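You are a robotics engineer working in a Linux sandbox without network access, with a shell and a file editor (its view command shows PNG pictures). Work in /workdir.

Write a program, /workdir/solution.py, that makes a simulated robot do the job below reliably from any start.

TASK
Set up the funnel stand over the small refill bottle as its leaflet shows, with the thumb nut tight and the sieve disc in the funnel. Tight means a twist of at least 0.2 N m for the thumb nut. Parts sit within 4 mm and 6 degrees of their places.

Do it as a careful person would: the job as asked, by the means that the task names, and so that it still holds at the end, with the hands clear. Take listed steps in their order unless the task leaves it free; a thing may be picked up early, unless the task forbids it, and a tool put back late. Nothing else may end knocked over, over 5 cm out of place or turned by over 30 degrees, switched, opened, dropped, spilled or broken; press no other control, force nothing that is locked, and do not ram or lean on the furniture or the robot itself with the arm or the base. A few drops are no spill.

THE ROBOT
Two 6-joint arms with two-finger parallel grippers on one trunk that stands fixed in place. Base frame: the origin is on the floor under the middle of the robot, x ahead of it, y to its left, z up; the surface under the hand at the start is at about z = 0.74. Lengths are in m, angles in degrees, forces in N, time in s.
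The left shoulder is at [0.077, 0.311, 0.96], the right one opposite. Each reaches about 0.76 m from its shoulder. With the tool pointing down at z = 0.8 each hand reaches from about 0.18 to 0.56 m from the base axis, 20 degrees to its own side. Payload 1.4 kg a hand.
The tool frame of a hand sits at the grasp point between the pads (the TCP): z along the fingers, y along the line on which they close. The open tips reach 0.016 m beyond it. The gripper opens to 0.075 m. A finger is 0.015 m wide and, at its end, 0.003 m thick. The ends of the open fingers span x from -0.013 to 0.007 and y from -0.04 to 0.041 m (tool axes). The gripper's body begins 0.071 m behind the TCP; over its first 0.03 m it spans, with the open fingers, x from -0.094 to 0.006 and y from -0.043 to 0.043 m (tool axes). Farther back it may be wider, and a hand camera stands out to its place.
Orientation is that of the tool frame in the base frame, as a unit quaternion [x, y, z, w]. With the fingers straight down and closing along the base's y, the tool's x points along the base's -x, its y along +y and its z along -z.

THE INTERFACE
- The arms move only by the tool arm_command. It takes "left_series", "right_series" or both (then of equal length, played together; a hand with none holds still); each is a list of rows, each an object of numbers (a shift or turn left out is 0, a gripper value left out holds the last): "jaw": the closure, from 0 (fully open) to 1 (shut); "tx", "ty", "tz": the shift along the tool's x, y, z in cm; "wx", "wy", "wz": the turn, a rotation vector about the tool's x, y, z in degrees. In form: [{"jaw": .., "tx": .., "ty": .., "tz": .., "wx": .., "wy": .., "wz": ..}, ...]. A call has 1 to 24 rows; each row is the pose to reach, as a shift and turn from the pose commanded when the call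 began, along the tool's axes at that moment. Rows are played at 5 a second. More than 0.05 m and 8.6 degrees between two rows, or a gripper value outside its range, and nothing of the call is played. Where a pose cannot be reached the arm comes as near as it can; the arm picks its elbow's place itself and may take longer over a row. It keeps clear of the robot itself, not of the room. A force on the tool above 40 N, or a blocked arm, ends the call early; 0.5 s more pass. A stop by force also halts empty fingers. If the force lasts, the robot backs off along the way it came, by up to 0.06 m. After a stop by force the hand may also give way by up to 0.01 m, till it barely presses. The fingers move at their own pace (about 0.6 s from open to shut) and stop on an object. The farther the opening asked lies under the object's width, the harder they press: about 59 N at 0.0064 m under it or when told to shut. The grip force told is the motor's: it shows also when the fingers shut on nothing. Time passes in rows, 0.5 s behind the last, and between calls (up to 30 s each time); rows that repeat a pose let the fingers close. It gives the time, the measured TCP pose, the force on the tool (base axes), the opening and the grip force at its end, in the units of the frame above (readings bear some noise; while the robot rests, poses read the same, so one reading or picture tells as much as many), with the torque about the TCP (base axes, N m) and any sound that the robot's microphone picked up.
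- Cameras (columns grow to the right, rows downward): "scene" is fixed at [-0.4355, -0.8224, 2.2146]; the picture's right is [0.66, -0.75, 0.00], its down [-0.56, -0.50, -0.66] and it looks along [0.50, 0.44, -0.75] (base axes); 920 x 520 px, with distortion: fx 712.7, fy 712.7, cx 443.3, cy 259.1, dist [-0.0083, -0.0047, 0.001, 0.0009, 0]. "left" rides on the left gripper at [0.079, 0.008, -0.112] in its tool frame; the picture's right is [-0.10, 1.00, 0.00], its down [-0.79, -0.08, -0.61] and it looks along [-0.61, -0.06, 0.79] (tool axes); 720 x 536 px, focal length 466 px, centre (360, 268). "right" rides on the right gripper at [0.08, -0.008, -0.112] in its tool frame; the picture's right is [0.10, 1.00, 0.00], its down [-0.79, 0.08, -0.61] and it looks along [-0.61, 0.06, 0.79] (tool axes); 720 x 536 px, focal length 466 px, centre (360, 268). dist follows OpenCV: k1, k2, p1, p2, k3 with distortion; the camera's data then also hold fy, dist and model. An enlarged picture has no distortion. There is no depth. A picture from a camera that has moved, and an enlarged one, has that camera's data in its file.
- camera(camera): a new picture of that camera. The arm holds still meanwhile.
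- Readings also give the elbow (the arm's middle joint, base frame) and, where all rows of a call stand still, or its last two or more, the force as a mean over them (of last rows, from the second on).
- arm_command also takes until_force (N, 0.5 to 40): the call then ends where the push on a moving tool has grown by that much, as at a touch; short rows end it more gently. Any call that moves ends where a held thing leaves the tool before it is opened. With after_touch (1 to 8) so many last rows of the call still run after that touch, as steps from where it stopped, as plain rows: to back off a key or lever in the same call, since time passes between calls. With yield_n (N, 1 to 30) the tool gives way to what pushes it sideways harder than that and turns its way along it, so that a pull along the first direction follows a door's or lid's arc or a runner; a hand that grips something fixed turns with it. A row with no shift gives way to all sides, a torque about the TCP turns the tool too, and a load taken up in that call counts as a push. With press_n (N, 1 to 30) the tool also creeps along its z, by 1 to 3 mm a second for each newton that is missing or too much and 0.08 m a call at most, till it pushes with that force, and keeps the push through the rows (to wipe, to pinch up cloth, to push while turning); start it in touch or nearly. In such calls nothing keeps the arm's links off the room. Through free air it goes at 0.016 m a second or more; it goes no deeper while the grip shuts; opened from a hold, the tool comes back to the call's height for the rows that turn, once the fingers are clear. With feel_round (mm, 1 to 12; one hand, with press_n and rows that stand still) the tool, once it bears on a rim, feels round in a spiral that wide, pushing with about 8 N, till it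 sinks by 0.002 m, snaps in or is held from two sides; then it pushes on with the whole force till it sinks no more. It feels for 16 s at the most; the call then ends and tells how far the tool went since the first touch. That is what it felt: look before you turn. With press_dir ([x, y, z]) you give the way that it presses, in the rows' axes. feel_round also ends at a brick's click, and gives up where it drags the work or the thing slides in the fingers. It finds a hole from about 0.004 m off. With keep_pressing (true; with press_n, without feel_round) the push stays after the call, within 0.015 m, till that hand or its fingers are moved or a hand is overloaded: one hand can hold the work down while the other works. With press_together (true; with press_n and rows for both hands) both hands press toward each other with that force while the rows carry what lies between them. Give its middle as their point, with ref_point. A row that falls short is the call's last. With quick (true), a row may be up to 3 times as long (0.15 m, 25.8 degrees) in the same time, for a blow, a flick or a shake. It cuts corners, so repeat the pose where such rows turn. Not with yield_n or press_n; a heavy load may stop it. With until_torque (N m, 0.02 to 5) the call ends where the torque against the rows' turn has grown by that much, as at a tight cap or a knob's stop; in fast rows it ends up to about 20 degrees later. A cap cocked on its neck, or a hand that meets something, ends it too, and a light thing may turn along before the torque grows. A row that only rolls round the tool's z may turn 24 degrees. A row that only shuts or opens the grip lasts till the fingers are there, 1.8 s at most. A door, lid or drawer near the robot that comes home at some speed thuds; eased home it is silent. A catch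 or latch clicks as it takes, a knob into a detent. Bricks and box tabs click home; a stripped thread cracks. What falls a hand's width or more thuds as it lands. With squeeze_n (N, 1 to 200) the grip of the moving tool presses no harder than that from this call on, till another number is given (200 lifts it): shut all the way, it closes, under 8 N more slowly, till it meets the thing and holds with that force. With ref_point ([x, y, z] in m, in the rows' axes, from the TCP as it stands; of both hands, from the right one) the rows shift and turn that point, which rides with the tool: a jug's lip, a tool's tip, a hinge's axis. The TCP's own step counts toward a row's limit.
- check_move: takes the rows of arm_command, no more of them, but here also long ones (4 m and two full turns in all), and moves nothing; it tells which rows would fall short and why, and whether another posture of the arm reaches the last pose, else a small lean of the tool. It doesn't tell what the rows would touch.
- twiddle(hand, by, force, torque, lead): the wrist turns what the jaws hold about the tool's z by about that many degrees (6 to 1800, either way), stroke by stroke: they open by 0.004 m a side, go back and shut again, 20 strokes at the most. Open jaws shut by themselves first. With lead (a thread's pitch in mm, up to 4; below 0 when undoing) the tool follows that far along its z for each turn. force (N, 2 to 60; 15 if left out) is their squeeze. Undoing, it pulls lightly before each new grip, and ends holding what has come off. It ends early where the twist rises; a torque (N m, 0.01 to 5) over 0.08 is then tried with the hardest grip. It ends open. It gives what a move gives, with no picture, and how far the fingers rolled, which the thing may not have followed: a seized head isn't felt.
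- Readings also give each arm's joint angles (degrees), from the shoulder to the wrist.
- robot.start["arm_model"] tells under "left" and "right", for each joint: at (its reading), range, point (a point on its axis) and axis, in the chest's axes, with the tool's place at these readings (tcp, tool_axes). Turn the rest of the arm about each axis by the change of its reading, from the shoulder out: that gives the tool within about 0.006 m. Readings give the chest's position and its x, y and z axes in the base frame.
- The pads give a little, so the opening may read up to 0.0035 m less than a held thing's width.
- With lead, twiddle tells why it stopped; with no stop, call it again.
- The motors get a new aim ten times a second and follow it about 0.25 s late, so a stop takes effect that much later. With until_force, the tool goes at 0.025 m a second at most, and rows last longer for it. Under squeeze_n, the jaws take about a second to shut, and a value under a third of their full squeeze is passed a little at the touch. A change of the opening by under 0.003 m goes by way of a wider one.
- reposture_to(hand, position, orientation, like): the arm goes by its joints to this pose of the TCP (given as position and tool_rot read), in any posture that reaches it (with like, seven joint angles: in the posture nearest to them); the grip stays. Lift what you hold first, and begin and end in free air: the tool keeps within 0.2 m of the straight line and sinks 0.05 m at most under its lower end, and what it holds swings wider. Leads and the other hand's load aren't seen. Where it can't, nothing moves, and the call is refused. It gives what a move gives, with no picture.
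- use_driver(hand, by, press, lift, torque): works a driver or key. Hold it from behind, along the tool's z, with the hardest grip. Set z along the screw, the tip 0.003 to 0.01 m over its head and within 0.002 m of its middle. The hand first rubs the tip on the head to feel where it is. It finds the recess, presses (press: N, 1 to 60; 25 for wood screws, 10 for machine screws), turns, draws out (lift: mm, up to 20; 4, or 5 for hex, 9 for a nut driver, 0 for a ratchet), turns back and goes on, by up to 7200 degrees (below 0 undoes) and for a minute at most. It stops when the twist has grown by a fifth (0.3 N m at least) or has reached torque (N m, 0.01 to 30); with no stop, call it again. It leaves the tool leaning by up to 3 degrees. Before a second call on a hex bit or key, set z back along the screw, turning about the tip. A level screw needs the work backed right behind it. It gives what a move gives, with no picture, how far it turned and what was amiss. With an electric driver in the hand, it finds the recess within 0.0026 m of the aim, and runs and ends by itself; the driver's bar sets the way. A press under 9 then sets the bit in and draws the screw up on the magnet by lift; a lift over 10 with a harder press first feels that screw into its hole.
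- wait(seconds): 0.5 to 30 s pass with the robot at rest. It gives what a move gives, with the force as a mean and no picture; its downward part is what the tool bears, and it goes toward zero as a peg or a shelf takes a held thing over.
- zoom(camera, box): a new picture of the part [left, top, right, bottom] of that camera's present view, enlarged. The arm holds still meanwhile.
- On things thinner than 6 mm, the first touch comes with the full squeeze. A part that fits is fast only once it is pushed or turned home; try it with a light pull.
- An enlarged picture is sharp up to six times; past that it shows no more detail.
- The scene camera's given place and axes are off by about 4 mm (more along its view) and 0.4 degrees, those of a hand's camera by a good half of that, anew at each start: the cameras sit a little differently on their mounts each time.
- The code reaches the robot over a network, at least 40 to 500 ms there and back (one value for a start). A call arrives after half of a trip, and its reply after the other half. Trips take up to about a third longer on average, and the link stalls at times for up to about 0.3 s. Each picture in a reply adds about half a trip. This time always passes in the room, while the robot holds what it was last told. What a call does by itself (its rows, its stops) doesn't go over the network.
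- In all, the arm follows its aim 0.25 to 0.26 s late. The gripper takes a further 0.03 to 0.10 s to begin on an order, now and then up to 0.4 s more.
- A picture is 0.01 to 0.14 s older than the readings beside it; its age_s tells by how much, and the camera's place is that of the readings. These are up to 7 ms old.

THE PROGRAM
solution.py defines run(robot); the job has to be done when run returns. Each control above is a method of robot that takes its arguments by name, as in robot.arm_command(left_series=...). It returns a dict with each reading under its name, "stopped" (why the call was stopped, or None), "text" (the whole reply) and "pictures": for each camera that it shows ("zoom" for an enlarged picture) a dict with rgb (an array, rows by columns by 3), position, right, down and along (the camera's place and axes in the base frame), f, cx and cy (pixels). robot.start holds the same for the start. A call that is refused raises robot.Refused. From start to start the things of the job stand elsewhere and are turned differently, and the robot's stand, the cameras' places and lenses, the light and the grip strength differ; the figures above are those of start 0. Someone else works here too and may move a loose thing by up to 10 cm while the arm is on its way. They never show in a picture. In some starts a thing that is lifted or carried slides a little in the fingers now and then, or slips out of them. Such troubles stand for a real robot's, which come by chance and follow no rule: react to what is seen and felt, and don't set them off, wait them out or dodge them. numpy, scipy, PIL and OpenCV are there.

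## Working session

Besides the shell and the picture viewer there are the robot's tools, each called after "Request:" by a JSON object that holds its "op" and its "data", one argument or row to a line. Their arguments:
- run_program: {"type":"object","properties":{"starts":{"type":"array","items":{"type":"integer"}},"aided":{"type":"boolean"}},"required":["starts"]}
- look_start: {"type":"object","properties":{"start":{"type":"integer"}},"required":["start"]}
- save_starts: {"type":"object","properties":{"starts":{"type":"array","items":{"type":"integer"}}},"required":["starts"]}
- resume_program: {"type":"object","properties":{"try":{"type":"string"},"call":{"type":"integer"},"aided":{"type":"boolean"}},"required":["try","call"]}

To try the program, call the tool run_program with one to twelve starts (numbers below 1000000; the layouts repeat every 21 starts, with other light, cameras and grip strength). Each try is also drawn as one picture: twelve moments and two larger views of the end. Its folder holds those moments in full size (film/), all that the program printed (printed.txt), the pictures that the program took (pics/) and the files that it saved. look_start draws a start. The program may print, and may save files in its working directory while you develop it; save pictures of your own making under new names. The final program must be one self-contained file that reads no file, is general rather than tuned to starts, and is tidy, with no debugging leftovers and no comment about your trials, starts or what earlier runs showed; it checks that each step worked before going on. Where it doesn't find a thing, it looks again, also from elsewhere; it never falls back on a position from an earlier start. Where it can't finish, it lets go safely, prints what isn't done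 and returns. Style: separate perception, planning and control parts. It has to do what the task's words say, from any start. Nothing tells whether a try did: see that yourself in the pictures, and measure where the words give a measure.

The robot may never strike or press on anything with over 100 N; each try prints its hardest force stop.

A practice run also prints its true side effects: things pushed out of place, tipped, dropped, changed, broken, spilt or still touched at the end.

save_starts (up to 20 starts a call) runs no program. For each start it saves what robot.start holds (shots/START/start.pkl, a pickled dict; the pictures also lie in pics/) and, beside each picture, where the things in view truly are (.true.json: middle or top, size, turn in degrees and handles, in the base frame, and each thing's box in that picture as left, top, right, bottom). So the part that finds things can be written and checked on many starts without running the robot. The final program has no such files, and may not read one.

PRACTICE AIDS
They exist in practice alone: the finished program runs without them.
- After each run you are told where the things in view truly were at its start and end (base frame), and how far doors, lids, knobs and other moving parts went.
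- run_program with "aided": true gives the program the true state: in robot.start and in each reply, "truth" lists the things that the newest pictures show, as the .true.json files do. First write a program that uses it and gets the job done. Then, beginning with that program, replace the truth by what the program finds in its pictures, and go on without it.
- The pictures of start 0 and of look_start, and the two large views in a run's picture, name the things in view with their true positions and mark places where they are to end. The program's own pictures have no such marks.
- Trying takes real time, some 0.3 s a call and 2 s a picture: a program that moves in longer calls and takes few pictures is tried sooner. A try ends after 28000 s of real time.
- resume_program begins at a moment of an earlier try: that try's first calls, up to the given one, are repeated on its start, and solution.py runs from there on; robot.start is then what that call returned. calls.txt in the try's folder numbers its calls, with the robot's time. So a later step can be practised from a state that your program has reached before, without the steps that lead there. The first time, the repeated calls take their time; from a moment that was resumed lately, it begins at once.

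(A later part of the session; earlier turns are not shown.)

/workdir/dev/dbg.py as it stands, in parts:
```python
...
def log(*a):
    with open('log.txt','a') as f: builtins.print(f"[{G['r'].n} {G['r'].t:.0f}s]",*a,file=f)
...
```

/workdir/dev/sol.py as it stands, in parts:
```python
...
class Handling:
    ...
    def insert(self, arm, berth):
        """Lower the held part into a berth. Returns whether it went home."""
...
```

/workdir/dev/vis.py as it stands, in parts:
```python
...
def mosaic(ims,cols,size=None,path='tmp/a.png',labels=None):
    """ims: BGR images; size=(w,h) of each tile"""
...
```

```bash
cd /workdir; grep "carry 1[5-9]\|screw\|PRINT\|TEXT\|gauge\|TAKE" runs/029_start0/log.txt | awk -F'[][ ]' '$2>=329 && $2<1300' | cut -c1-150 | awk 'NR<40 || NR%8==0 || /screw|PRINT|TEXT|gauge|TAKE/'
```

```text
[333 768s]      carry 18 [ 1.8  0.7  3.9  0.2 -0.6 -0. ] M 0.08 w 25.6 
[339 781s]      carry 18 [ 1.5  1.7  1.7  0.7 -0.3  0. ] M 0.10 w 25.6 
[345 794s]      carry 18 [ 0.7  1.1  1.2  0.6 -0.2  0. ] M 0.05 w 25.4 
[351 807s]      carry 18 [ 1.3  1.3  2.3  0.4 -0.3  0. ] M 0.09 w 25.7 
[359 822s]      carry 18 [ 0.7  1.9 -0.7  0.5 -0.2 -0. ] M 0.06 w 25.9 
[364 834s]      carry 18 [ 3.8  1.4  5.6  0.2 -1.   0. ] M 0.10 w 25.0 
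[369 846s]      carry 18 [ 1.6  0.7  1.4  0.2 -0.6  0. ] M 0.09 w 25.7 
[374 858s]      carry 18 [ 0.9  0.5  2.2  0.1 -0.6  0. ] M 0.07 w 25.5 
[380 871s]      carry 18 [ 1.6  1.3  2.1  0.4 -0.4  0. ] M 0.03 w 25.3 
[385 883s]      carry 18 [ 1.   1.2  1.4  0.3 -0.3  0. ] M 0.12 w 25.8 
[390 895s]      carry 18 [ 1.5  1.3  1.1  0.3 -0.5 -0. ] M 0.06 w 25.2 
[395 907s]      carry 18 [ 2.   0.8 -0.2  0.2 -0.3 -0. ] M 0.08 w 25.7 
[400 919s]    TEXT ['stopped in row 10 (right hand): the torque grew by the amount asked; the commanded pose is now the measured one']
[400 919s]      carry 18 [-0.4  2.9  0.  -0.4  0.4  0. ] M 0.03 w 25.9 stopped in row 10 (right hand): the torque grew by the amount asked; the comman
[407 928s]    TEXT ['stopped in row 3 (right hand): the torque grew by the amount asked; the commanded pose is now the measured one']
[407 928s]      carry 18 [-3.3  1.9 -0.2 -0.3 -0.1  0. ] M 0.01 w 25.7 stopped in row 3 (right hand): the torque grew by the amount asked; the command
[414 937s]    TEXT ['stopped in row 3 (right hand): the torque grew by the amount asked; the commanded pose is now the measured one']
[414 937s]      carry 18 [-3.4  2.1 -2.4 -0.5 -0.1  0. ] M 0.01 w 26.0 stopped in row 3 (right hand): the torque grew by the amount asked; the command
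[419 943s]    TEXT ['stopped in row 3 (right hand): the torque grew by the amount asked; the commanded pose is now the measured one']
[419 943s]      carry 18 [-2.   2.4 -0.5 -0.2 -0.4  0. ] M -0.16 w 25.4 stopped in row 3 (right hand): the torque grew by the amount asked; the comman
[424 949s]    TEXT ['stopped in row 3 (right hand): the torque grew by the amount asked; the commanded pose is now the measured one']
[424 949s]      carry 18 [-3.   2.5  0.2 -0.1 -0.  -0. ] M -0.22 w 25.3 stopped in row 3 (right hand): the torque grew by the amount asked; the comman
[429 956s]    TEXT ['stopped in row 3 (right hand): the torque grew by the amount asked; the commanded pose is now the measured one']
[429 956s]      carry 18 [-1.4  4.2 -0.6  0.1 -0.8 -0. ] M -0.02 w 25.1 stopped in row 3 (right hand): the torque grew by the amount asked; the comman
[437 965s]    TEXT ['stopped in row 3 (right hand): the torque grew by the amount asked; the commanded pose is now the measured one']
[437 965s]      carry 18 [-1.6  3.4 -0.5 -0.1 -1.   0. ] M 0.00 w 25.2 stopped in row 3 (right hand): the torque grew by the amount asked; the command
[442 971s]    TEXT ['stopped in row 3 (right hand): the torque grew by the amount asked; the commanded pose is now the measured one']
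[442 971s]      carry 18 [-1.2  5.   1.2  0.5 -0.8 -0. ] M -0.18 w 25.3 stopped in row 3 (right hand): the torque grew by the amount asked; the comman
[448 978s]    TEXT ['stopped in row 3 (right hand): the torque grew by the amount asked; the commanded pose is now the measured one']
[448 978s]      carry 18 [-1.7  4.3  1.3  0.1 -1.   0. ] M 0.05 w 25.2 stopped in row 3 (right hand): the torque grew by the amount asked; the command
[454 986s]    TEXT ['stopped in row 3 (right hand): the torque grew by the amount asked; the commanded pose is now the measured one']
[454 986s]      carry 18 [-1.9  4.  -0.2  0.  -0.6 -0. ] M 0.02 w 25.3 stopped in row 3 (right hand): the torque grew by the amount asked; the command
[459 992s]    TEXT ['stopped in row 3 (right hand): the torque grew by the amount asked; the commanded pose is now the measured one']
[459 992s]      carry 18 [-2.   3.8  0.1  0.  -0.7  0. ] M 0.01 w 25.1 stopped in row 3 (right hand): the torque grew by the amount asked; the command
[465 999s]    TEXT ['stopped in row 3 (right hand): the torque grew by the amount asked; the commanded pose is now the measured one']
[465 999s]      carry 18 [-2.1  2.7 -0.1  0.2 -1.   0. ] M -0.05 w 25.3 stopped in row 3 (right hand): the torque grew by the amount asked; the comman
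[470 1006s]    TEXT ['stopped in row 3 (right hand): the torque grew by the amount asked; the commanded pose is now the measured one']
[470 1006s]      carry 18 [-1.5  4.7 -0.5  0.2 -0.5  0. ] M -0.20 w 25.1 stopped in row 3 (right hand): the torque grew by the amount asked; the comma
[476 1013s]    TEXT ['stopped in row 3 (right hand): the torque grew by the amount asked; the commanded pose is now the measured one']
[476 1013s]      carry 18 [-2.   3.5  0.1  0.1 -0.7 -0. ] M 0.01 w 25.5 stopped in row 3 (right hand): the torque grew by the amount asked; the comman
[481 1019s]    TEXT ['stopped in row 3 (right hand): the torque grew by the amount asked; the commanded pose is now the measured one']
[486 1026s]    TEXT ['stopped in row 3 (right hand): the torque grew by the amount asked; the commanded pose is now the measured one']
[491 1032s]    TEXT ['stopped in row 3 (right hand): the torque grew by the amount asked; the commanded pose is now the measured one']
[496 1038s]    TEXT ['stopped in row 3 (right hand): the torque grew by the amount asked; the commanded pose is now the measured one']
[496 1038s]      carry 18 [-1.7  3.7  0.1 -0.1 -0.6 -0. ] M 0.00 w 25.1 stopped in row 3 (right hand): the torque grew by the amount asked; the comman
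[501 1045s]    TEXT ['stopped in row 3 (right hand): the torque grew by the amount asked; the commanded pose is now the measured one']
[507 1052s]    TEXT ['stopped in row 3 (right hand): the torque grew by the amount asked; the commanded pose is now the measured one']
[513 1059s]    TEXT ['stopped in row 3 (right hand): the torque grew by the amount asked; the commanded pose is now the measured one']
[523 1081s]    TEXT ['stopped in row 3 (right hand): the torque grew by the amount asked; the commanded pose is now the measured one']
[528 1088s]    TEXT ['stopped in row 3 (right hand): the torque grew by the amount asked; the commanded pose is now the measured one']
[533 1094s]    TEXT ['stopped in row 3 (right hand): the torque grew by the amount asked; the commanded pose is now the measured one']
[538 1100s]    TEXT ['stopped in row 3 (right hand): the torque grew by the amount asked; the commanded pose is now the measured one']
[543 1106s]    TEXT ['stopped in row 3 (right hand): the torque grew by the amount asked; the commanded pose is now the measured one']
[548 1112s]    TEXT ['stopped in row 3 (right hand): the torque grew by the amount asked; the commanded pose is now the measured one']
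[555 1120s]    TEXT ['stopped in row 3 (right hand): the torque grew by the amount asked; the commanded pose is now the measured one']
[560 1126s]    TEXT ['stopped in row 3 (right hand): the torque grew by the amount asked; the commanded pose is now the measured one']
[565 1133s]    TEXT ['stopped in row 3 (right hand): the torque grew by the amount asked; the commanded pose is now the measured one']
[571 1140s]    TEXT ['stopped in row 3 (right hand): the torque grew by the amount asked; the commanded pose is now the measured one']
[577 1147s]    TEXT ['stopped in row 3 (right hand): the torque grew by the amount asked; the commanded pose is now the measured one']
[584 1155s]    TEXT ['stopped in row 3 (right hand): the torque grew by the amount asked; the commanded pose is now the measured one']
[589 1161s]    TEXT ['stopped in row 3 (right hand): the torque grew by the amount asked; the commanded pose is now the measured one']
[596 1169s]    TEXT ['stopped in row 3 (right hand): the torque grew by the amount asked; the commanded pose is now the measured one']
[604 1178s]    TEXT ['stopped in row 3 (right hand): the torque grew by the amount asked; the commanded pose is now the measured one']
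[611 1187s]    TEXT ['stopped in row 3 (right hand): the torque grew by the amount asked; the commanded pose is now the measured one']
[619 1196s]    TEXT ['stopped in row 3 (right hand): the torque grew by the amount asked; the commanded pose is now the measured one']
[624 1202s]    TEXT ['stopped in row 3 (right hand): the torque grew by the amount asked; the commanded pose is now the measured one']
[629 1208s]    TEXT ['stopped in row 3 (right hand): the torque grew by the amount asked; the commanded pose is now the measured one']
[635 1216s]    TEXT ['stopped in row 3 (right hand): the torque grew by the amount asked; the commanded pose is now the measured one']
[643 1226s]    TEXT ['stopped in row 4 (right hand): the torque grew by the amount asked; the commanded pose is now the measured one']
[650 1234s]    TEXT ['stopped in row 3 (right hand): the torque grew by the amount asked; the commanded pose is now the measured one']
[658 1244s]    TEXT ['stopped in row 3 (right hand): the torque grew by the amount asked; the commanded pose is now the measured one']
[663 1250s]    TEXT ['stopped in row 3 (right hand): the torque grew by the amount asked; the commanded pose is now the measured one']
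[668 1257s]    TEXT ['stopped in row 3 (right hand): the torque grew by the amount asked; the commanded pose is now the measured one']
[676 1266s]    TEXT ['stopped in row 3 (right hand): the torque grew by the amount asked; the commanded pose is now the measured one']
[681 1273s]    TEXT ['stopped in row 3 (right hand): the torque grew by the amount asked; the commanded pose is now the measured one']
[686 1279s]    TEXT ['stopped in row 3 (right hand): the torque grew by the amount asked; the commanded pose is now the measured one']
[691 1285s]    TEXT ['stopped in row 3 (right hand): the torque grew by the amount asked; the commanded pose is now the measured one']
[697 1293s]    TEXT ['stopped in row 3 (right hand): the torque grew by the amount asked; the commanded pose is now the measured one']
[705 1302s]    TEXT ['stopped in row 3 (right hand): the torque grew by the amount asked; the commanded pose is now the measured one']
[710 1308s]    TEXT ['stopped in row 3 (right hand): the torque grew by the amount asked; the commanded pose is now the measured one']
[717 1317s]    TEXT ['stopped in row 3 (right hand): the torque grew by the amount asked; the commanded pose is now the measured one']
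[723 1324s]    TEXT ['stopped in row 3 (right hand): the torque grew by the amount asked; the commanded pose is now the measured one']
[731 1333s]    TEXT ['stopped in row 3 (right hand): the torque grew by the amount asked; the commanded pose is now the measured one']
[738 1341s]    TEXT ['stopped in row 3 (right hand): the torque grew by the amount asked; the commanded pose is now the measured one']
[743 1348s]    TEXT ['stopped in row 3 (right hand): the torque grew by the amount asked; the commanded pose is now the measured one']
[749 1355s]    TEXT ['stopped in row 3 (right hand): the torque grew by the amount asked; the commanded pose is now the measured one']
[755 1363s]    TEXT ['stopped in row 3 (right hand): the torque grew by the amount asked; the commanded pose is now the measured one']
[761 1370s]    TEXT ['stopped in row 3 (right hand): the torque grew by the amount asked; the commanded pose is now the measured one']
[768 1379s]    TEXT ['stopped in row 3 (right hand): the torque grew by the amount asked; the commanded pose is now the measured one']
[776 1390s]    TEXT ['stopped in row 5 (right hand): the torque grew by the amount asked; the commanded pose is now the measured one']
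[784 1399s]    TEXT ['stopped in row 3 (right hand): the torque grew by the amount asked; the commanded pose is now the measured one']
[791 1408s]    TEXT ['stopped in row 3 (right hand): the torque grew by the amount asked; the commanded pose is now the measured one']
[797 1415s]    TEXT ['stopped in row 3 (right hand): the torque grew by the amount asked; the commanded pose is now the measured one']
[802 1421s]    TEXT ['stopped in row 3 (right hand): the torque grew by the amount asked; the commanded pose is now the measured one']
[807 1427s]    TEXT ['stopped in row 3 (right hand): the torque grew by the amount asked; the commanded pose is now the measured one']
[813 1434s]    TEXT ['stopped in row 3 (right hand): the torque grew by the amount asked; the commanded pose is now the measured one']
[818 1440s]    TEXT ['stopped in row 3 (right hand): the torque grew by the amount asked; the commanded pose is now the measured one']
[823 1447s]    TEXT ['stopped in row 3 (right hand): the torque grew by the amount asked; the commanded pose is now the measured one']
[828 1453s]    TEXT ['stopped in row 3 (right hand): the torque grew by the amount asked; the commanded pose is now the measured one']
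[834 1460s]    TEXT ['stopped in row 3 (right hand): the torque grew by the amount asked; the commanded pose is now the measured one']
[840 1468s]    TEXT ['stopped in row 3 (right hand): the torque grew by the amount asked; the commanded pose is now the measured one']
[846 1475s]    TEXT ['stopped in row 3 (right hand): the torque grew by the amount asked; the commanded pose is now the measured one']
[851 1481s]    TEXT ['stopped in row 3 (right hand): the torque grew by the amount asked; the commanded pose is now the measured one']
[856 1488s]    TEXT ['stopped in row 3 (right hand): the torque grew by the amount asked; the commanded pose is now the measured one']
[861 1494s]    TEXT ['stopped in row 3 (right hand): the torque grew by the amount asked; the commanded pose is now the measured one']
[866 1500s]    TEXT ['stopped in row 3 (right hand): the torque grew by the amount asked; the commanded pose is now the measured one']
[871 1506s]    TEXT ['stopped in row 3 (right hand): the torque grew by the amount asked; the commanded pose is now the measured one']
[876 1513s]    TEXT ['stopped in row 3 (right hand): the torque grew by the amount asked; the commanded pose is now the measured one']
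[882 1520s]    TEXT ['stopped in row 3 (right hand): the torque grew by the amount asked; the commanded pose is now the measured one']
[888 1528s]    TEXT ['stopped in row 3 (right hand): the torque grew by the amount asked; the commanded pose is now the measured one']
[894 1535s]    TEXT ['stopped in row 3 (right hand): the torque grew by the amount asked; the commanded pose is now the measured one']
[900 1542s]    TEXT ['stopped in row 3 (right hand): the torque grew by the amount asked; the commanded pose is now the measured one']
[905 1548s]    TEXT ['stopped in row 3 (right hand): the torque grew by the amount asked; the commanded pose is now the measured one']
[913 1557s]    TEXT ['stopped in row 3 (right hand): the torque grew by the amount asked; the commanded pose is now the measured one']
[918 1564s]    TEXT ['stopped in row 3 (right hand): the torque grew by the amount asked; the commanded pose is now the measured one']
[926 1573s]    TEXT ['stopped in row 3 (right hand): the torque grew by the amount asked; the commanded pose is now the measured one']
[932 1580s]    TEXT ['stopped in row 3 (right hand): the torque grew by the amount asked; the commanded pose is now the measured one']
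[937 1586s]    TEXT ['stopped in row 3 (right hand): the torque grew by the amount asked; the commanded pose is now the measured one']
[942 1593s]    TEXT ['stopped in row 3 (right hand): the torque grew by the amount asked; the commanded pose is now the measured one']
[949 1601s]    TEXT ['stopped in row 3 (right hand): the torque grew by the amount asked; the commanded pose is now the measured one']
[957 1610s]    TEXT ['stopped in row 3 (right hand): the torque grew by the amount asked; the commanded pose is now the measured one']
[964 1618s]    TEXT ['stopped in row 3 (right hand): the torque grew by the amount asked; the commanded pose is now the measured one']
[969 1624s]    TEXT ['stopped in row 3 (right hand): the torque grew by the amount asked; the commanded pose is now the measured one']
[977 1634s]    TEXT ['stopped in row 3 (right hand): the torque grew by the amount asked; the commanded pose is now the measured one']
[985 1643s]    TEXT ['stopped in row 3 (right hand): the torque grew by the amount asked; the commanded pose is now the measured one']
[993 1652s]    TEXT ['stopped in row 3 (right hand): the torque grew by the amount asked; the commanded pose is now the measured one']
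[999 1659s]    TEXT ['stopped in row 3 (right hand): the torque grew by the amount asked; the commanded pose is now the measured one']
[1006 1668s]    TEXT ['stopped in row 3 (right hand): the torque grew by the amount asked; the commanded pose is now the measured one']
[1011 1674s]    TEXT ['stopped in row 3 (right hand): the torque grew by the amount asked; the commanded pose is now the measured one']
[1017 1681s]    TEXT ['stopped in row 3 (right hand): the torque grew by the amount asked; the commanded pose is now the measured one']
[1023 1688s]    TEXT ['stopped in row 3 (right hand): the torque grew by the amount asked; the commanded pose is now the measured one']
[1030 1696s]    TEXT ['stopped in row 3 (right hand): the torque grew by the amount asked; the commanded pose is now the measured one']
[1036 1704s]    TEXT ['stopped in row 3 (right hand): the torque grew by the amount asked; the commanded pose is now the measured one']
[1044 1713s]    TEXT ['stopped in row 3 (right hand): the torque grew by the amount asked; the commanded pose is now the measured one']
[1052 1722s]    TEXT ['stopped in row 3 (right hand): the torque grew by the amount asked; the commanded pose is now the measured one']
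[1060 1731s]    TEXT ['stopped in row 3 (right hand): the torque grew by the amount asked; the commanded pose is now the measured one']
[1066 1739s]    TEXT ['stopped in row 3 (right hand): the torque grew by the amount asked; the commanded pose is now the measured one']
[1071 1745s]    TEXT ['stopped in row 3 (right hand): the torque grew by the amount asked; the commanded pose is now the measured one']
[1076 1751s]    TEXT ['stopped in row 3 (right hand): the torque grew by the amount asked; the commanded pose is now the measured one']
[1083 1760s]    TEXT ['stopped in row 3 (right hand): the torque grew by the amount asked; the commanded pose is now the measured one']
[1089 1767s]    TEXT ['stopped in row 3 (right hand): the torque grew by the amount asked; the commanded pose is now the measured one']
[1094 1773s]    TEXT ['stopped in row 3 (right hand): the torque grew by the amount asked; the commanded pose is now the measured one']
[1099 1780s]    TEXT ['stopped in row 3 (right hand): the torque grew by the amount asked; the commanded pose is now the measured one']
[1107 1789s]    TEXT ['stopped in row 3 (right hand): the torque grew by the amount asked; the commanded pose is now the measured one']
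[1113 1796s]    TEXT ['stopped in row 3 (right hand): the torque grew by the amount asked; the commanded pose is now the measured one']
[1118 1802s]    TEXT ['stopped in row 3 (right hand): the torque grew by the amount asked; the commanded pose is now the measured one']
[1123 1809s]    TEXT ['stopped in row 3 (right hand): the torque grew by the amount asked; the commanded pose is now the measured one']
[1128 1815s]    TEXT ['stopped in row 3 (right hand): the torque grew by the amount asked; the commanded pose is now the measured one']
[1135 1823s]    TEXT ['stopped in row 3 (right hand): the torque grew by the amount asked; the commanded pose is now the measured one']
[1141 1830s]    TEXT ['stopped in row 3 (right hand): the torque grew by the amount asked; the commanded pose is now the measured one']
[1148 1839s]    TEXT ['stopped in row 3 (right hand): the torque grew by the amount asked; the commanded pose is now the measured one']
[1154 1846s]    TEXT ['stopped in row 3 (right hand): the torque grew by the amount asked; the commanded pose is now the measured one']
[1159 1852s]    TEXT ['stopped in row 3 (right hand): the torque grew by the amount asked; the commanded pose is now the measured one']
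[1164 1859s]    TEXT ['stopped in row 3 (right hand): the torque grew by the amount asked; the commanded pose is now the measured one']
[1171 1867s]    TEXT ['stopped in row 3 (right hand): the torque grew by the amount asked; the commanded pose is now the measured one']
[1177 1874s]    TEXT ['stopped in row 3 (right hand): the torque grew by the amount asked; the commanded pose is now the measured one']
[1183 1881s]    TEXT ['stopped in row 3 (right hand): the torque grew by the amount asked; the commanded pose is now the measured one']
[1187 1886s]  screwed False
[1195 1898s]  gauge thumb nut [-0.1 -0.2  0.4  0.3 -0.2  0. ] sd 1.8 T:[0.52, -0.041, 0.94] y89.0 t0
[1195 1898s] PRINT Setback: the thumb nut does not sit right.
[1195 1898s] TAKE thumb nut right 0 lean 30 cost 0.1 -> post
[1210 1924s]  gauge thumb nut [-0.5  0.   0.5 -0.1  0.1  0. ] sd 1.8 T:[0.521, -0.039, 0.972] y89.0 t0
[1217 1939s]  screw 60 -45
[1218 1940s]    TEXT ['stopped in row 3 (right hand): the torque grew by the amount asked; the commanded pose is now the measured one']
[1226 1951s]    TEXT ['stopped in row 3 (right hand): the torque grew by the amount asked; the commanded pose is now the measured one']
[1234 1960s]    TEXT ['stopped in row 3 (right hand): the torque grew by the amount asked; the commanded pose is now the measured one']
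[1239 1966s]    TEXT ['stopped in row 3 (right hand): the torque grew by the amount asked; the commanded pose is now the measured one']
[1245 1973s]    TEXT ['stopped in row 3 (right hand): the torque grew by the amount asked; the commanded pose is now the measured one']
[1245 1973s]      carry 17 [-0.2  0.9  1.3 -0.2 -0.6 -0. ] M 0.02 w 25.3 stopped in row 3 (right hand): the torque grew by the amount asked; the comma
[1253 1982s]    TEXT ['stopped in row 3 (right hand): the torque grew by the amount asked; the commanded pose is now the measured one']
[1258 1988s]    TEXT ['stopped in row 3 (right hand): the torque grew by the amount asked; the commanded pose is now the measured one']
[1263 1994s]    TEXT ['stopped in row 3 (right hand): the torque grew by the amount asked; the commanded pose is now the measured one']
[1268 2001s]    TEXT ['stopped in row 3 (right hand): the torque grew by the amount asked; the commanded pose is now the measured one']
[1268 2001s]      carry 17 [ 0.5  2.4  3.1  0.  -1.  -0. ] M 0.09 w 25.2 stopped in row 3 (right hand): the torque grew by the amount asked; the comma
[1275 2009s]    TEXT ['stopped in row 3 (right hand): the torque grew by the amount asked; the commanded pose is now the measured one']
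[1282 2017s]    TEXT ['stopped in row 3 (right hand): the torque grew by the amount asked; the commanded pose is now the measured one']
[1290 2026s]    TEXT ['stopped in row 3 (right hand): the torque grew by the amount asked; the commanded pose is now the measured one']
[1296 2034s]    TEXT ['stopped in row 3 (right hand): the torque grew by the amount asked; the commanded pose is now the measured one']
[1296 2034s]      carry 17 [ 1.   2.6  3.3  0.5 -1.  -0. ] M -0.21 w 24.8 stopped in row 3 (right hand): the torque grew by the amount asked; the comm
```

```bash
cd /workdir; grep "carry 1[2-9]\|screw\|PRINT\|TEXT\|gauge\|TAKE" runs/029_start5/log.txt | grep -v "w 3[78]" | awk -F'[][ ]' '$2>=180 && $2<700' | cut -c1-170 | head -70; cat dev/aid.py | head -5; ls dev
```

```text
[182 407s] PRINT Setback: the thumb nut is not where it was.
[182 407s] TAKE thumb nut right 0 lean 30 cost 0.1 -> post
[197 433s]  gauge thumb nut [ 2.1  1.6 -0.3 -0.2  0.2  0. ] sd 1.7 T:[0.524, -0.037, 0.974] y63.0 t0
[204 445s]  screw 50 -55
[213 462s]      carry 18 [-0.1  1.9  4.2  0.7  0.1 -0. ] M 0.06 w 25.6 
[219 474s]      carry 18 [0.1 1.4 7.  0.5 0.1 0. ] M 0.04 w 25.6 
[227 488s]      carry 18 [0.9 1.8 4.9 0.8 0.  0. ] M 0.08 w 25.6 
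[235 502s]      carry 18 [ 0.2  1.7  2.8  0.6 -0.  -0. ] M 0.05 w 25.4 
[241 515s]      carry 18 [-0.3  2.8  4.6  0.7  0.2  0. ] M 0.10 w 25.8 
[249 529s]      carry 18 [ 0.4  0.1  8.8 -0.2 -0.6  0. ] M 0.05 w 25.5 
[256 542s]      carry 18 [ 1.   0.1  3.1  0.2 -0.1 -0. ] M 0.05 w 25.7 
[261 554s]      carry 18 [ 0.5  1.4  1.8  0.6 -0.   0. ] M 0.05 w 25.5 
[269 568s]      carry 18 [ 0.9  1.9  4.5  0.9 -0.1  0. ] M 0.05 w 25.8 
[274 579s]      carry 18 [ 0.2  2.3  4.6  0.4 -0.   0. ] M 0.11 w 25.3 
[282 593s]      carry 18 [ 0.5  2.7  0.4  0.7 -0.1  0. ] M 0.11 w 26.0 
[288 606s]      carry 18 [-0.1  0.9  3.   0.3 -0.1 -0. ] M 0.07 w 25.0 
[294 619s]      carry 18 [-0.5  1.5  2.8  0.4 -0.2 -0. ] M 0.11 w 25.9 
[299 631s]      carry 18 [ 0.  -0.   1.5  0.3  0.1  0. ] M 0.03 w 25.7 
[307 645s]      carry 18 [0.3 0.9 0.4 0.5 0.1 0. ] M 0.06 w 26.1 
[313 658s]      carry 18 [-0.1  1.4  2.   0.5  0.  -0. ] M 0.05 w 25.2 
[318 669s]      carry 18 [-0.3  0.2  3.   0.4 -0.1  0. ] M 0.09 w 25.5 
[326 684s]      carry 18 [-0.7  1.9  0.1  0.2  0.  -0. ] M 0.06 w 25.6 
[334 698s]      carry 18 [ 0.  -0.1  4.  -0.2 -0.4  0. ] M 0.07 w 25.7 
[341 712s]      carry 18 [ 0.4 -0.4  2.9  0.2 -0.2  0. ] M 0.04 w 25.3 
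[346 724s]    TEXT ['stopped in row 9 (right hand): the torque grew by the amount asked; the commanded pose is now the measured one']
[346 724s]      carry 18 [-0.3  3.   0.8 -0.4  0.1 -0. ] M 0.02 w 25.5 stopped in row 9 (right hand): the torque grew by the amount asked; the commanded pose is now the m
[352 731s]    TEXT ['stopped in row 3 (right hand): the torque grew by the amount asked; the commanded pose is now the measured one']
[352 731s]      carry 18 [-2.5  2.3  0.7 -0.6 -0.2  0. ] M -0.08 w 25.3 stopped in row 3 (right hand): the torque grew by the amount asked; the commanded pose is now the 
[360 739s]    TEXT ['stopped in row 3 (right hand): the torque grew by the amount asked; the commanded pose is now the measured one']
[360 739s]      carry 18 [-1.9  3.9  4.8 -0.3 -0.6  0. ] M -0.06 w 25.2 stopped in row 3 (right hand): the torque grew by the amount asked; the commanded pose is now the 
[368 748s]    TEXT ['stopped in row 3 (right hand): the torque grew by the amount asked; the commanded pose is now the measured one']
[368 748s]      carry 18 [-1.6  4.7 -1.7 -0.3 -0.1 -0. ] M 0.08 w 25.4 stopped in row 3 (right hand): the torque grew by the amount asked; the commanded pose is now the m
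[376 757s]    TEXT ['stopped in row 3 (right hand): the torque grew by the amount asked; the commanded pose is now the measured one']
[376 757s]      carry 18 [-1.2  2.9  1.2 -0.3 -0.7  0. ] M 0.04 w 25.3 stopped in row 3 (right hand): the torque grew by the amount asked; the commanded pose is now the m
[381 768s]      carry 18 [ 0.5  1.5 -1.9  0.   0.5 -0. ] M 0.19 w 25.3 
[387 777s]    TEXT ['stopped in row 3 (right hand): the torque grew by the amount asked; the commanded pose is now the measured one']
[387 777s]      carry 18 [-0.3  4.1  0.8 -0.3 -0.1 -0. ] M -0.53 w 25.4 stopped in row 3 (right hand): the torque grew by the amount asked; the commanded pose is now the 
[395 786s]    TEXT ['stopped in row 5 (right hand): the torque grew by the amount asked; the commanded pose is now the measured one']
[395 786s]      carry 18 [ 0.9  4.7  3.7 -0.1 -1.1 -0. ] M 0.01 w 25.6 stopped in row 5 (right hand): the torque grew by the amount asked; the commanded pose is now the m
[402 794s]    TEXT ['stopped in row 4 (right hand): the torque grew by the amount asked; the commanded pose is now the measured one']
[402 794s]      carry 18 [ 0.5  4.7 -1.1 -0.  -0.6 -0. ] M 0.08 w 25.3 stopped in row 4 (right hand): the torque grew by the amount asked; the commanded pose is now the m
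[407 800s]    TEXT ['stopped in row 3 (right hand): the torque grew by the amount asked; the commanded pose is now the measured one']
[407 800s]      carry 18 [-1.3  3.6  2.1 -0.1 -0.1  0. ] M -0.36 w 25.4 stopped in row 3 (right hand): the torque grew by the amount asked; the commanded pose is now the 
[413 807s]    TEXT ['stopped in row 5 (right hand): the torque grew by the amount asked; the commanded pose is now the measured one']
[413 807s]      carry 18 [ 0.5  4.1  0.1 -0.2 -0.8 -0. ] M -0.08 w 25.2 stopped in row 5 (right hand): the torque grew by the amount asked; the commanded pose is now the 
[420 815s]    TEXT ['stopped in row 4 (right hand): the torque grew by the amount asked; the commanded pose is now the measured one']
[420 815s]      carry 18 [-3.1  2.9 -2.  -0.4 -0.2 -0. ] M 0.05 w 25.5 stopped in row 4 (right hand): the torque grew by the amount asked; the commanded pose is now the m
[425 821s]    TEXT ['stopped in row 3 (right hand): the torque grew by the amount asked; the commanded pose is now the measured one']
[425 821s]      carry 18 [ 0.1  4.2  0.5 -0.1 -0.3 -0. ] M -0.30 w 25.2 stopped in row 3 (right hand): the torque grew by the amount asked; the commanded pose is now the 
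[433 830s]    TEXT ['stopped in row 4 (right hand): the torque grew by the amount asked; the commanded pose is now the measured one']
[433 830s]      carry 18 [ 0.2  3.4  0.   0.1 -0.8 -0. ] M 0.10 w 25.3 stopped in row 4 (right hand): the torque grew by the amount asked; the commanded pose is now the m
[441 839s]    TEXT ['stopped in row 4 (right hand): the torque grew by the amount asked; the commanded pose is now the measured one']
[441 839s]      carry 18 [-0.2  4.5 -1.6  0.1 -0.3 -0. ] M 0.08 w 25.5 stopped in row 4 (right hand): the torque grew by the amount asked; the commanded pose is now the m
[448 846s]    TEXT ['stopped in row 3 (right hand): the torque grew by the amount asked; the commanded pose is now the measured one']
[448 846s]      carry 18 [-1.1  3.8  1.7 -0.1  0.  -0. ] M -0.34 w 25.4 stopped in row 3 (right hand): the torque grew by the amount asked; the commanded pose is now the 
[456 855s]    TEXT ['stopped in row 4 (right hand): the torque grew by the amount asked; the commanded pose is now the measured one']
[456 855s]      carry 18 [-1.1  4.2  2.5 -0.  -0.7 -0. ] M 0.10 w 24.9 stopped in row 4 (right hand): the torque grew by the amount asked; the commanded pose is now the m
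[464 864s]    TEXT ['stopped in row 4 (right hand): the torque grew by the amount asked; the commanded pose is now the measured one']
[464 864s]      carry 18 [-0.9  4.2  8.6 -0.1 -1.3  0. ] M 0.08 w 25.0 stopped in row 4 (right hand): the torque grew by the amount asked; the commanded pose is now the m
[466 867s]    TEXT ["right hand out of reach, approached as far as the arm can: row 1 (row 1: the arm can't take that pose from this posture; short by 0.0 m and 3.0 degre
[472 874s]    TEXT ['stopped in row 3 (right hand): the torque grew by the amount asked; the commanded pose is now the measured one']
[472 874s]      carry 18 [-1.4  1.7 -3.3 -1.4 -0.3  0. ] M -0.04 w 25.5 stopped in row 3 (right hand): the torque grew by the amount asked; the commanded pose is now the 
[475 877s]    TEXT ["right hand out of reach, approached as far as the arm can: row 1 (row 1: the arm can't take that pose from this posture; short by 0.005 m and 2.0 deg
[476 878s]    TEXT ['right hand out of reach, approached as far as the arm can: row 1 (row 1: joint 4 at its end (1 is at the shoulder); short by 0.012 m and 1.0 degrees)
[476 878s] PRINT Setback: the right arm did not get through (out of reach).
[498 920s] TAKE thumb nut right 0 lean 30 cost 0.3 -> post
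[515 949s]  gauge thumb nut [ 0.9  0.1 -1.6  0.   0.1 -0. ] sd 1.8 T:[0.522, -0.039, 0.972] y-65.0 t1
[522 962s]  screw 55 -50
[523 963s]    TEXT ['stopped in row 3 (right hand): the torque grew by the amount asked; the commanded pose is now the measured one']
[531 973s]    TEXT ['stopped in row 3 (right hand): the torque grew by the amount asked; the commanded pose is now the measured one']


import pickle,time,json,os
np.set_printoptions(precision=2,suppress=True,linewidth=200)
U=np.array([1e3,1e3,1e3,1/DEG,1/DEG,1/DEG])
aid.py
build.sh
data.py
dbg.py
ed.py
eng.py
exp006.py
exp007.py
exp012.py
exp014.py
exp015.py
exp016.py
exp017.py
exp018.py
exp019.py
exp020.py
exp021.py
exp022.py
exp023.py
exp024.py
exp025.py
exp026.py
lib0.py
old_cell.py
shapes0.py
show.py
sol.py
src
truthlib.py
vis.py
```

```bash
cd /workdir; cat > dev/lg.sh <<'E'
#!/bin/bash
# lg.sh RUNGLOB from to [exclude-regex] : part of a log
for f in /workdir/runs/$1/log.txt; do echo "== $f"; awk -F'[][ ]' -v a=${2:-0} -v b=${3:-99999} '$2>=a && $2<=b' $f | grep -v "${4:-^$}" | sed 's/  */ /g' | cut -c1-${W:-170} | head -${N:-60}; done
E
chmod +x dev/lg.sh; grep -h MOVED runs/029_start{20,7}/log.txt | head; grep -h MOVED runs/029_start{0,5}/log.txt | awk -F'[][ ]' '$2<290'| head -12; dev/lg.sh 029_start7 150 168 "MOVE cpu"; dev/lg.sh 029_start5 176 186;  grep -h examine runs/029_*/log.txt | grep post | cut -c1-90
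```

```text
[177 452s]    MOVED holder [0.553, 0.142, 0.78] -> [0.55, 0.143, 0.78] tilt 0 yaw -66.0 -67.0
[219 474s]    MOVED arm [0.522, -0.099, 0.923] -> [0.519, -0.099, 0.923] tilt 4 yaw -90.0 -90.0
[240 510s]    MOVED arm [0.519, -0.098, 0.923] -> [0.522, -0.098, 0.923] tilt 4 yaw -91.0 -90.0
[241 515s]    MOVED arm [0.522, -0.098, 0.923] -> [0.519, -0.098, 0.923] tilt 4 yaw -90.0 -91.0
[256 542s]    MOVED arm [0.522, -0.099, 0.923] -> [0.519, -0.098, 0.923] tilt 4 yaw -90.0 -91.0
[273 575s]    MOVED arm [0.519, -0.098, 0.923] -> [0.522, -0.099, 0.923] tilt 4 yaw -91.0 -90.0
[274 579s]    MOVED arm [0.522, -0.099, 0.923] -> [0.519, -0.098, 0.923] tilt 4 yaw -90.0 -91.0
[287 602s]    MOVED arm [0.519, -0.098, 0.923] -> [0.522, -0.098, 0.923] tilt 4 yaw -91.0 -90.0
[288 606s]    MOVED arm [0.522, -0.098, 0.923] -> [0.519, -0.098, 0.923] tilt 4 yaw -90.0 -91.0
== /workdir/runs/029_start7/log.txt
[152 373s] left 0.91/0.15 0.87/0.71 [-0.1 0.1 1.1 0.2 0.2 0. ] d25
[152 373s] right 0.75/0.24 0.89/0.27 [-0.3 -1. -0. 1.2 -0.4 0.4] d26
[152 373s] scene 0.70/0.43 0.78/0.06 [ 0.4 -0.3 0. 0.1 -0.2 1.2] d27
[152 373s] gauge post [0.2 0.1 0.3 0.2 0.1 0.2] sd 2.5 T:[0.47, 0.01, 0.853] y-90.0 t0
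[152 373s] TAKE ring arm right 0 lean 23 cost 1.4 -> (array([0.4, 0.1, 0.7]), 0)
[157 395s] examine ring arm 0.86/0.65 0.86/0.65 ('at', [262.0, 196.0, 742.0], 'tilt', 1, 'd', [-29.4, 63.4, 3.9, 0.6, -0.2, -1.1]) T:[0.279, 0.247, 0.746] y77.0 t0 d28
[157 395s] PRINT Setback: the ring arm is not where it was.
[157 395s] TAKE ring arm right 0 lean 23 cost 1.4 -> (array([0.3, 0.1, 0.7]), 0)
[159 402s] examine ring arm 0.81/0.88 0.81/0.88 ('at', [262.0, 195.0, 743.0], 'tilt', 1, 'd', [0.0, -0.1, 0.5, 0.2, 0.0, 0.2]) T:[0.279, 0.247, 0.746] y77.0 t0 d29
[166 411s] grip w 15.0 miss [-0.4 -0.1 0.8] shift [-0.5 0.1 -0.5 0.2 0.1 0. ]
[168 412s] load ['0.80/0.44'] [-1. 0.3 -2.5 0.1 -0.4 0.1] w 15.0 d30
[168 412s] PRINT Setback: the ring arm cannot be put there as it is held.
[168 412s] PRINT Setback: the ring arm cannot be put there as it is held.
[168 412s] PRINT Setback: the ring arm cannot be put there as it is held.
[168 412s] PRINT Setback: the ring arm cannot be put there as it is held.
[168 412s] PRINT Setback: the ring arm cannot be put there as it is held.
[168 412s] PRINT Setback: the ring arm cannot be put there as it is held.
[168 412s] PRINT Setback: the ring arm cannot be put there as it is held.
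[168 412s] PRINT Setback: the ring arm cannot be put there as it is held.
[168 412s] PRINT Setback: the ring arm cannot be put there as it is held.
[168 412s] PRINT Setback: the ring arm cannot be put there as it is held.
== /workdir/runs/029_start5/log.txt
[177 389s] right 0.73/0.20 0.70/0.74 [ 0.1 -0.1 10. 0.4 5.1 -0. ] d34
[177 389s] left 0.66/0.40 0.64/0.76 [-0.2 0.6 0. 0.4 4. -0.5] d35
[177 389s] scene 0.80/0.49 0.77/0.72 [ 1.3 2.3 -4.3 -0. 4.9 0.1] d36
[177 389s] gauge ring arm [-0.5 -0. 3.4 0.3 4.5 -0.1] sd 1.5 T:[0.52, -0.099, 0.923] y-90.0 t5
[177 389s] MOVE cpu 47
[177 389s] TAKE thumb nut right 0 lean 30 cost 0.1 -> post
[182 407s] examine thumb nut 0.92/1.00 0.93/1.00 ('at', [370.0, 68.0, 741.0], 'tilt', 0, 'd', [-1.9, 69.7, 0.6, -0.1, 0.0, -0.0]) T:[0.381, 0.062, 0.747] y143.0 t0 d37
[182 407s] PRINT Setback: the thumb nut is not where it was.
[182 407s] MOVE cpu 48
[182 407s] TAKE thumb nut right 0 lean 30 cost 0.1 -> post
[184 414s] examine thumb nut 0.94/1.00 0.94/1.00 ('at', [372.0, 71.0, 741.0], 'tilt', 0, 'd', [2.3, 3.4, 0.3, 0.1, 0.1, 0.0]) T:[0.381, 0.066, 0.747] y144.0 t0 d38
[112 289s]  examine post 0.82/0.75 0.86/0.75 NONE T:[0.573, 0.097, 0.849] y-66.0 t0 d19
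[119 310s]  examine post 0.83/0.74 0.84/0.74 NONE T:[0.573, 0.097, 0.849] y-66.0 t0 d20
[127 332s]  examine post 0.83/0.74 0.86/0.71 NONE T:[0.573, 0.097, 0.849] y-66.0 t0 d21
[135 353s]  examine post 0.83/0.73 0.83/0.72 NONE T:[0.573, 0.097, 0.849] y-66.0 t0 d22
[143 374s]  examine post 0.84/0.75 0.85/0.74 NONE T:[0.573, 0.097, 0.849] y-66.0 t0 d23
[151 396s]  examine post 0.84/0.72 0.86/0.72 NONE T:[0.573, 0.097, 0.849] y-66.0 t0 d24
[159 417s]  examine post 0.82/0.77 0.84/0.76 NONE T:[0.573, 0.097, 0.849] y-66.0 t0 d25
[167 439s]  examine post 0.88/0.72 0.90/0.68 ('at', [559.0, 92.0, 756.0], 'tilt', 0, 'd', 
[120 273s]  examine post 0.69/0.68 0.69/0.68 NONE T:[0.564, 0.147, 0.849] y-82.0 t0 d19
[127 291s]  examine post 0.58/0.93 0.60/0.93 ('at', [855.0, 312.0, 748.0], 'tilt', 90, 'd'
[112 282s]  examine post 0.82/0.72 0.83/0.71 ('at', [585.0, 156.0, 756.0], 'tilt', 0, 'd',
[120 325s]  examine post 0.79/0.79 0.79/0.78 ('at', [549.0, 154.0, 756.0], 'tilt', 0, 'd',
```

```bash
cd /workdir; python3 -c "
import sys,glob;sys.path.insert(0,'dev')
from vis import *
fs=['runs/029_start20/d019.jpg','runs/029_start20/d020.jpg','runs/029_start0/d019.jpg','runs/029_start0/d027.jpg','runs/029_start0/d028.jpg','runs/029_start0/d030.jpg','runs/029_start0/d042.jpg','runs/029_start0/d043.jpg','runs/029_start0/d051.jpg','runs/029_start0/d052.jpg','runs/029_start0/d053.jpg','runs/029_start5/d034.jpg']
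mosaic([cv2.imread(f) for f in fs],4,(450,335),'tmp/a.png')"
```

```text
(no output)
```

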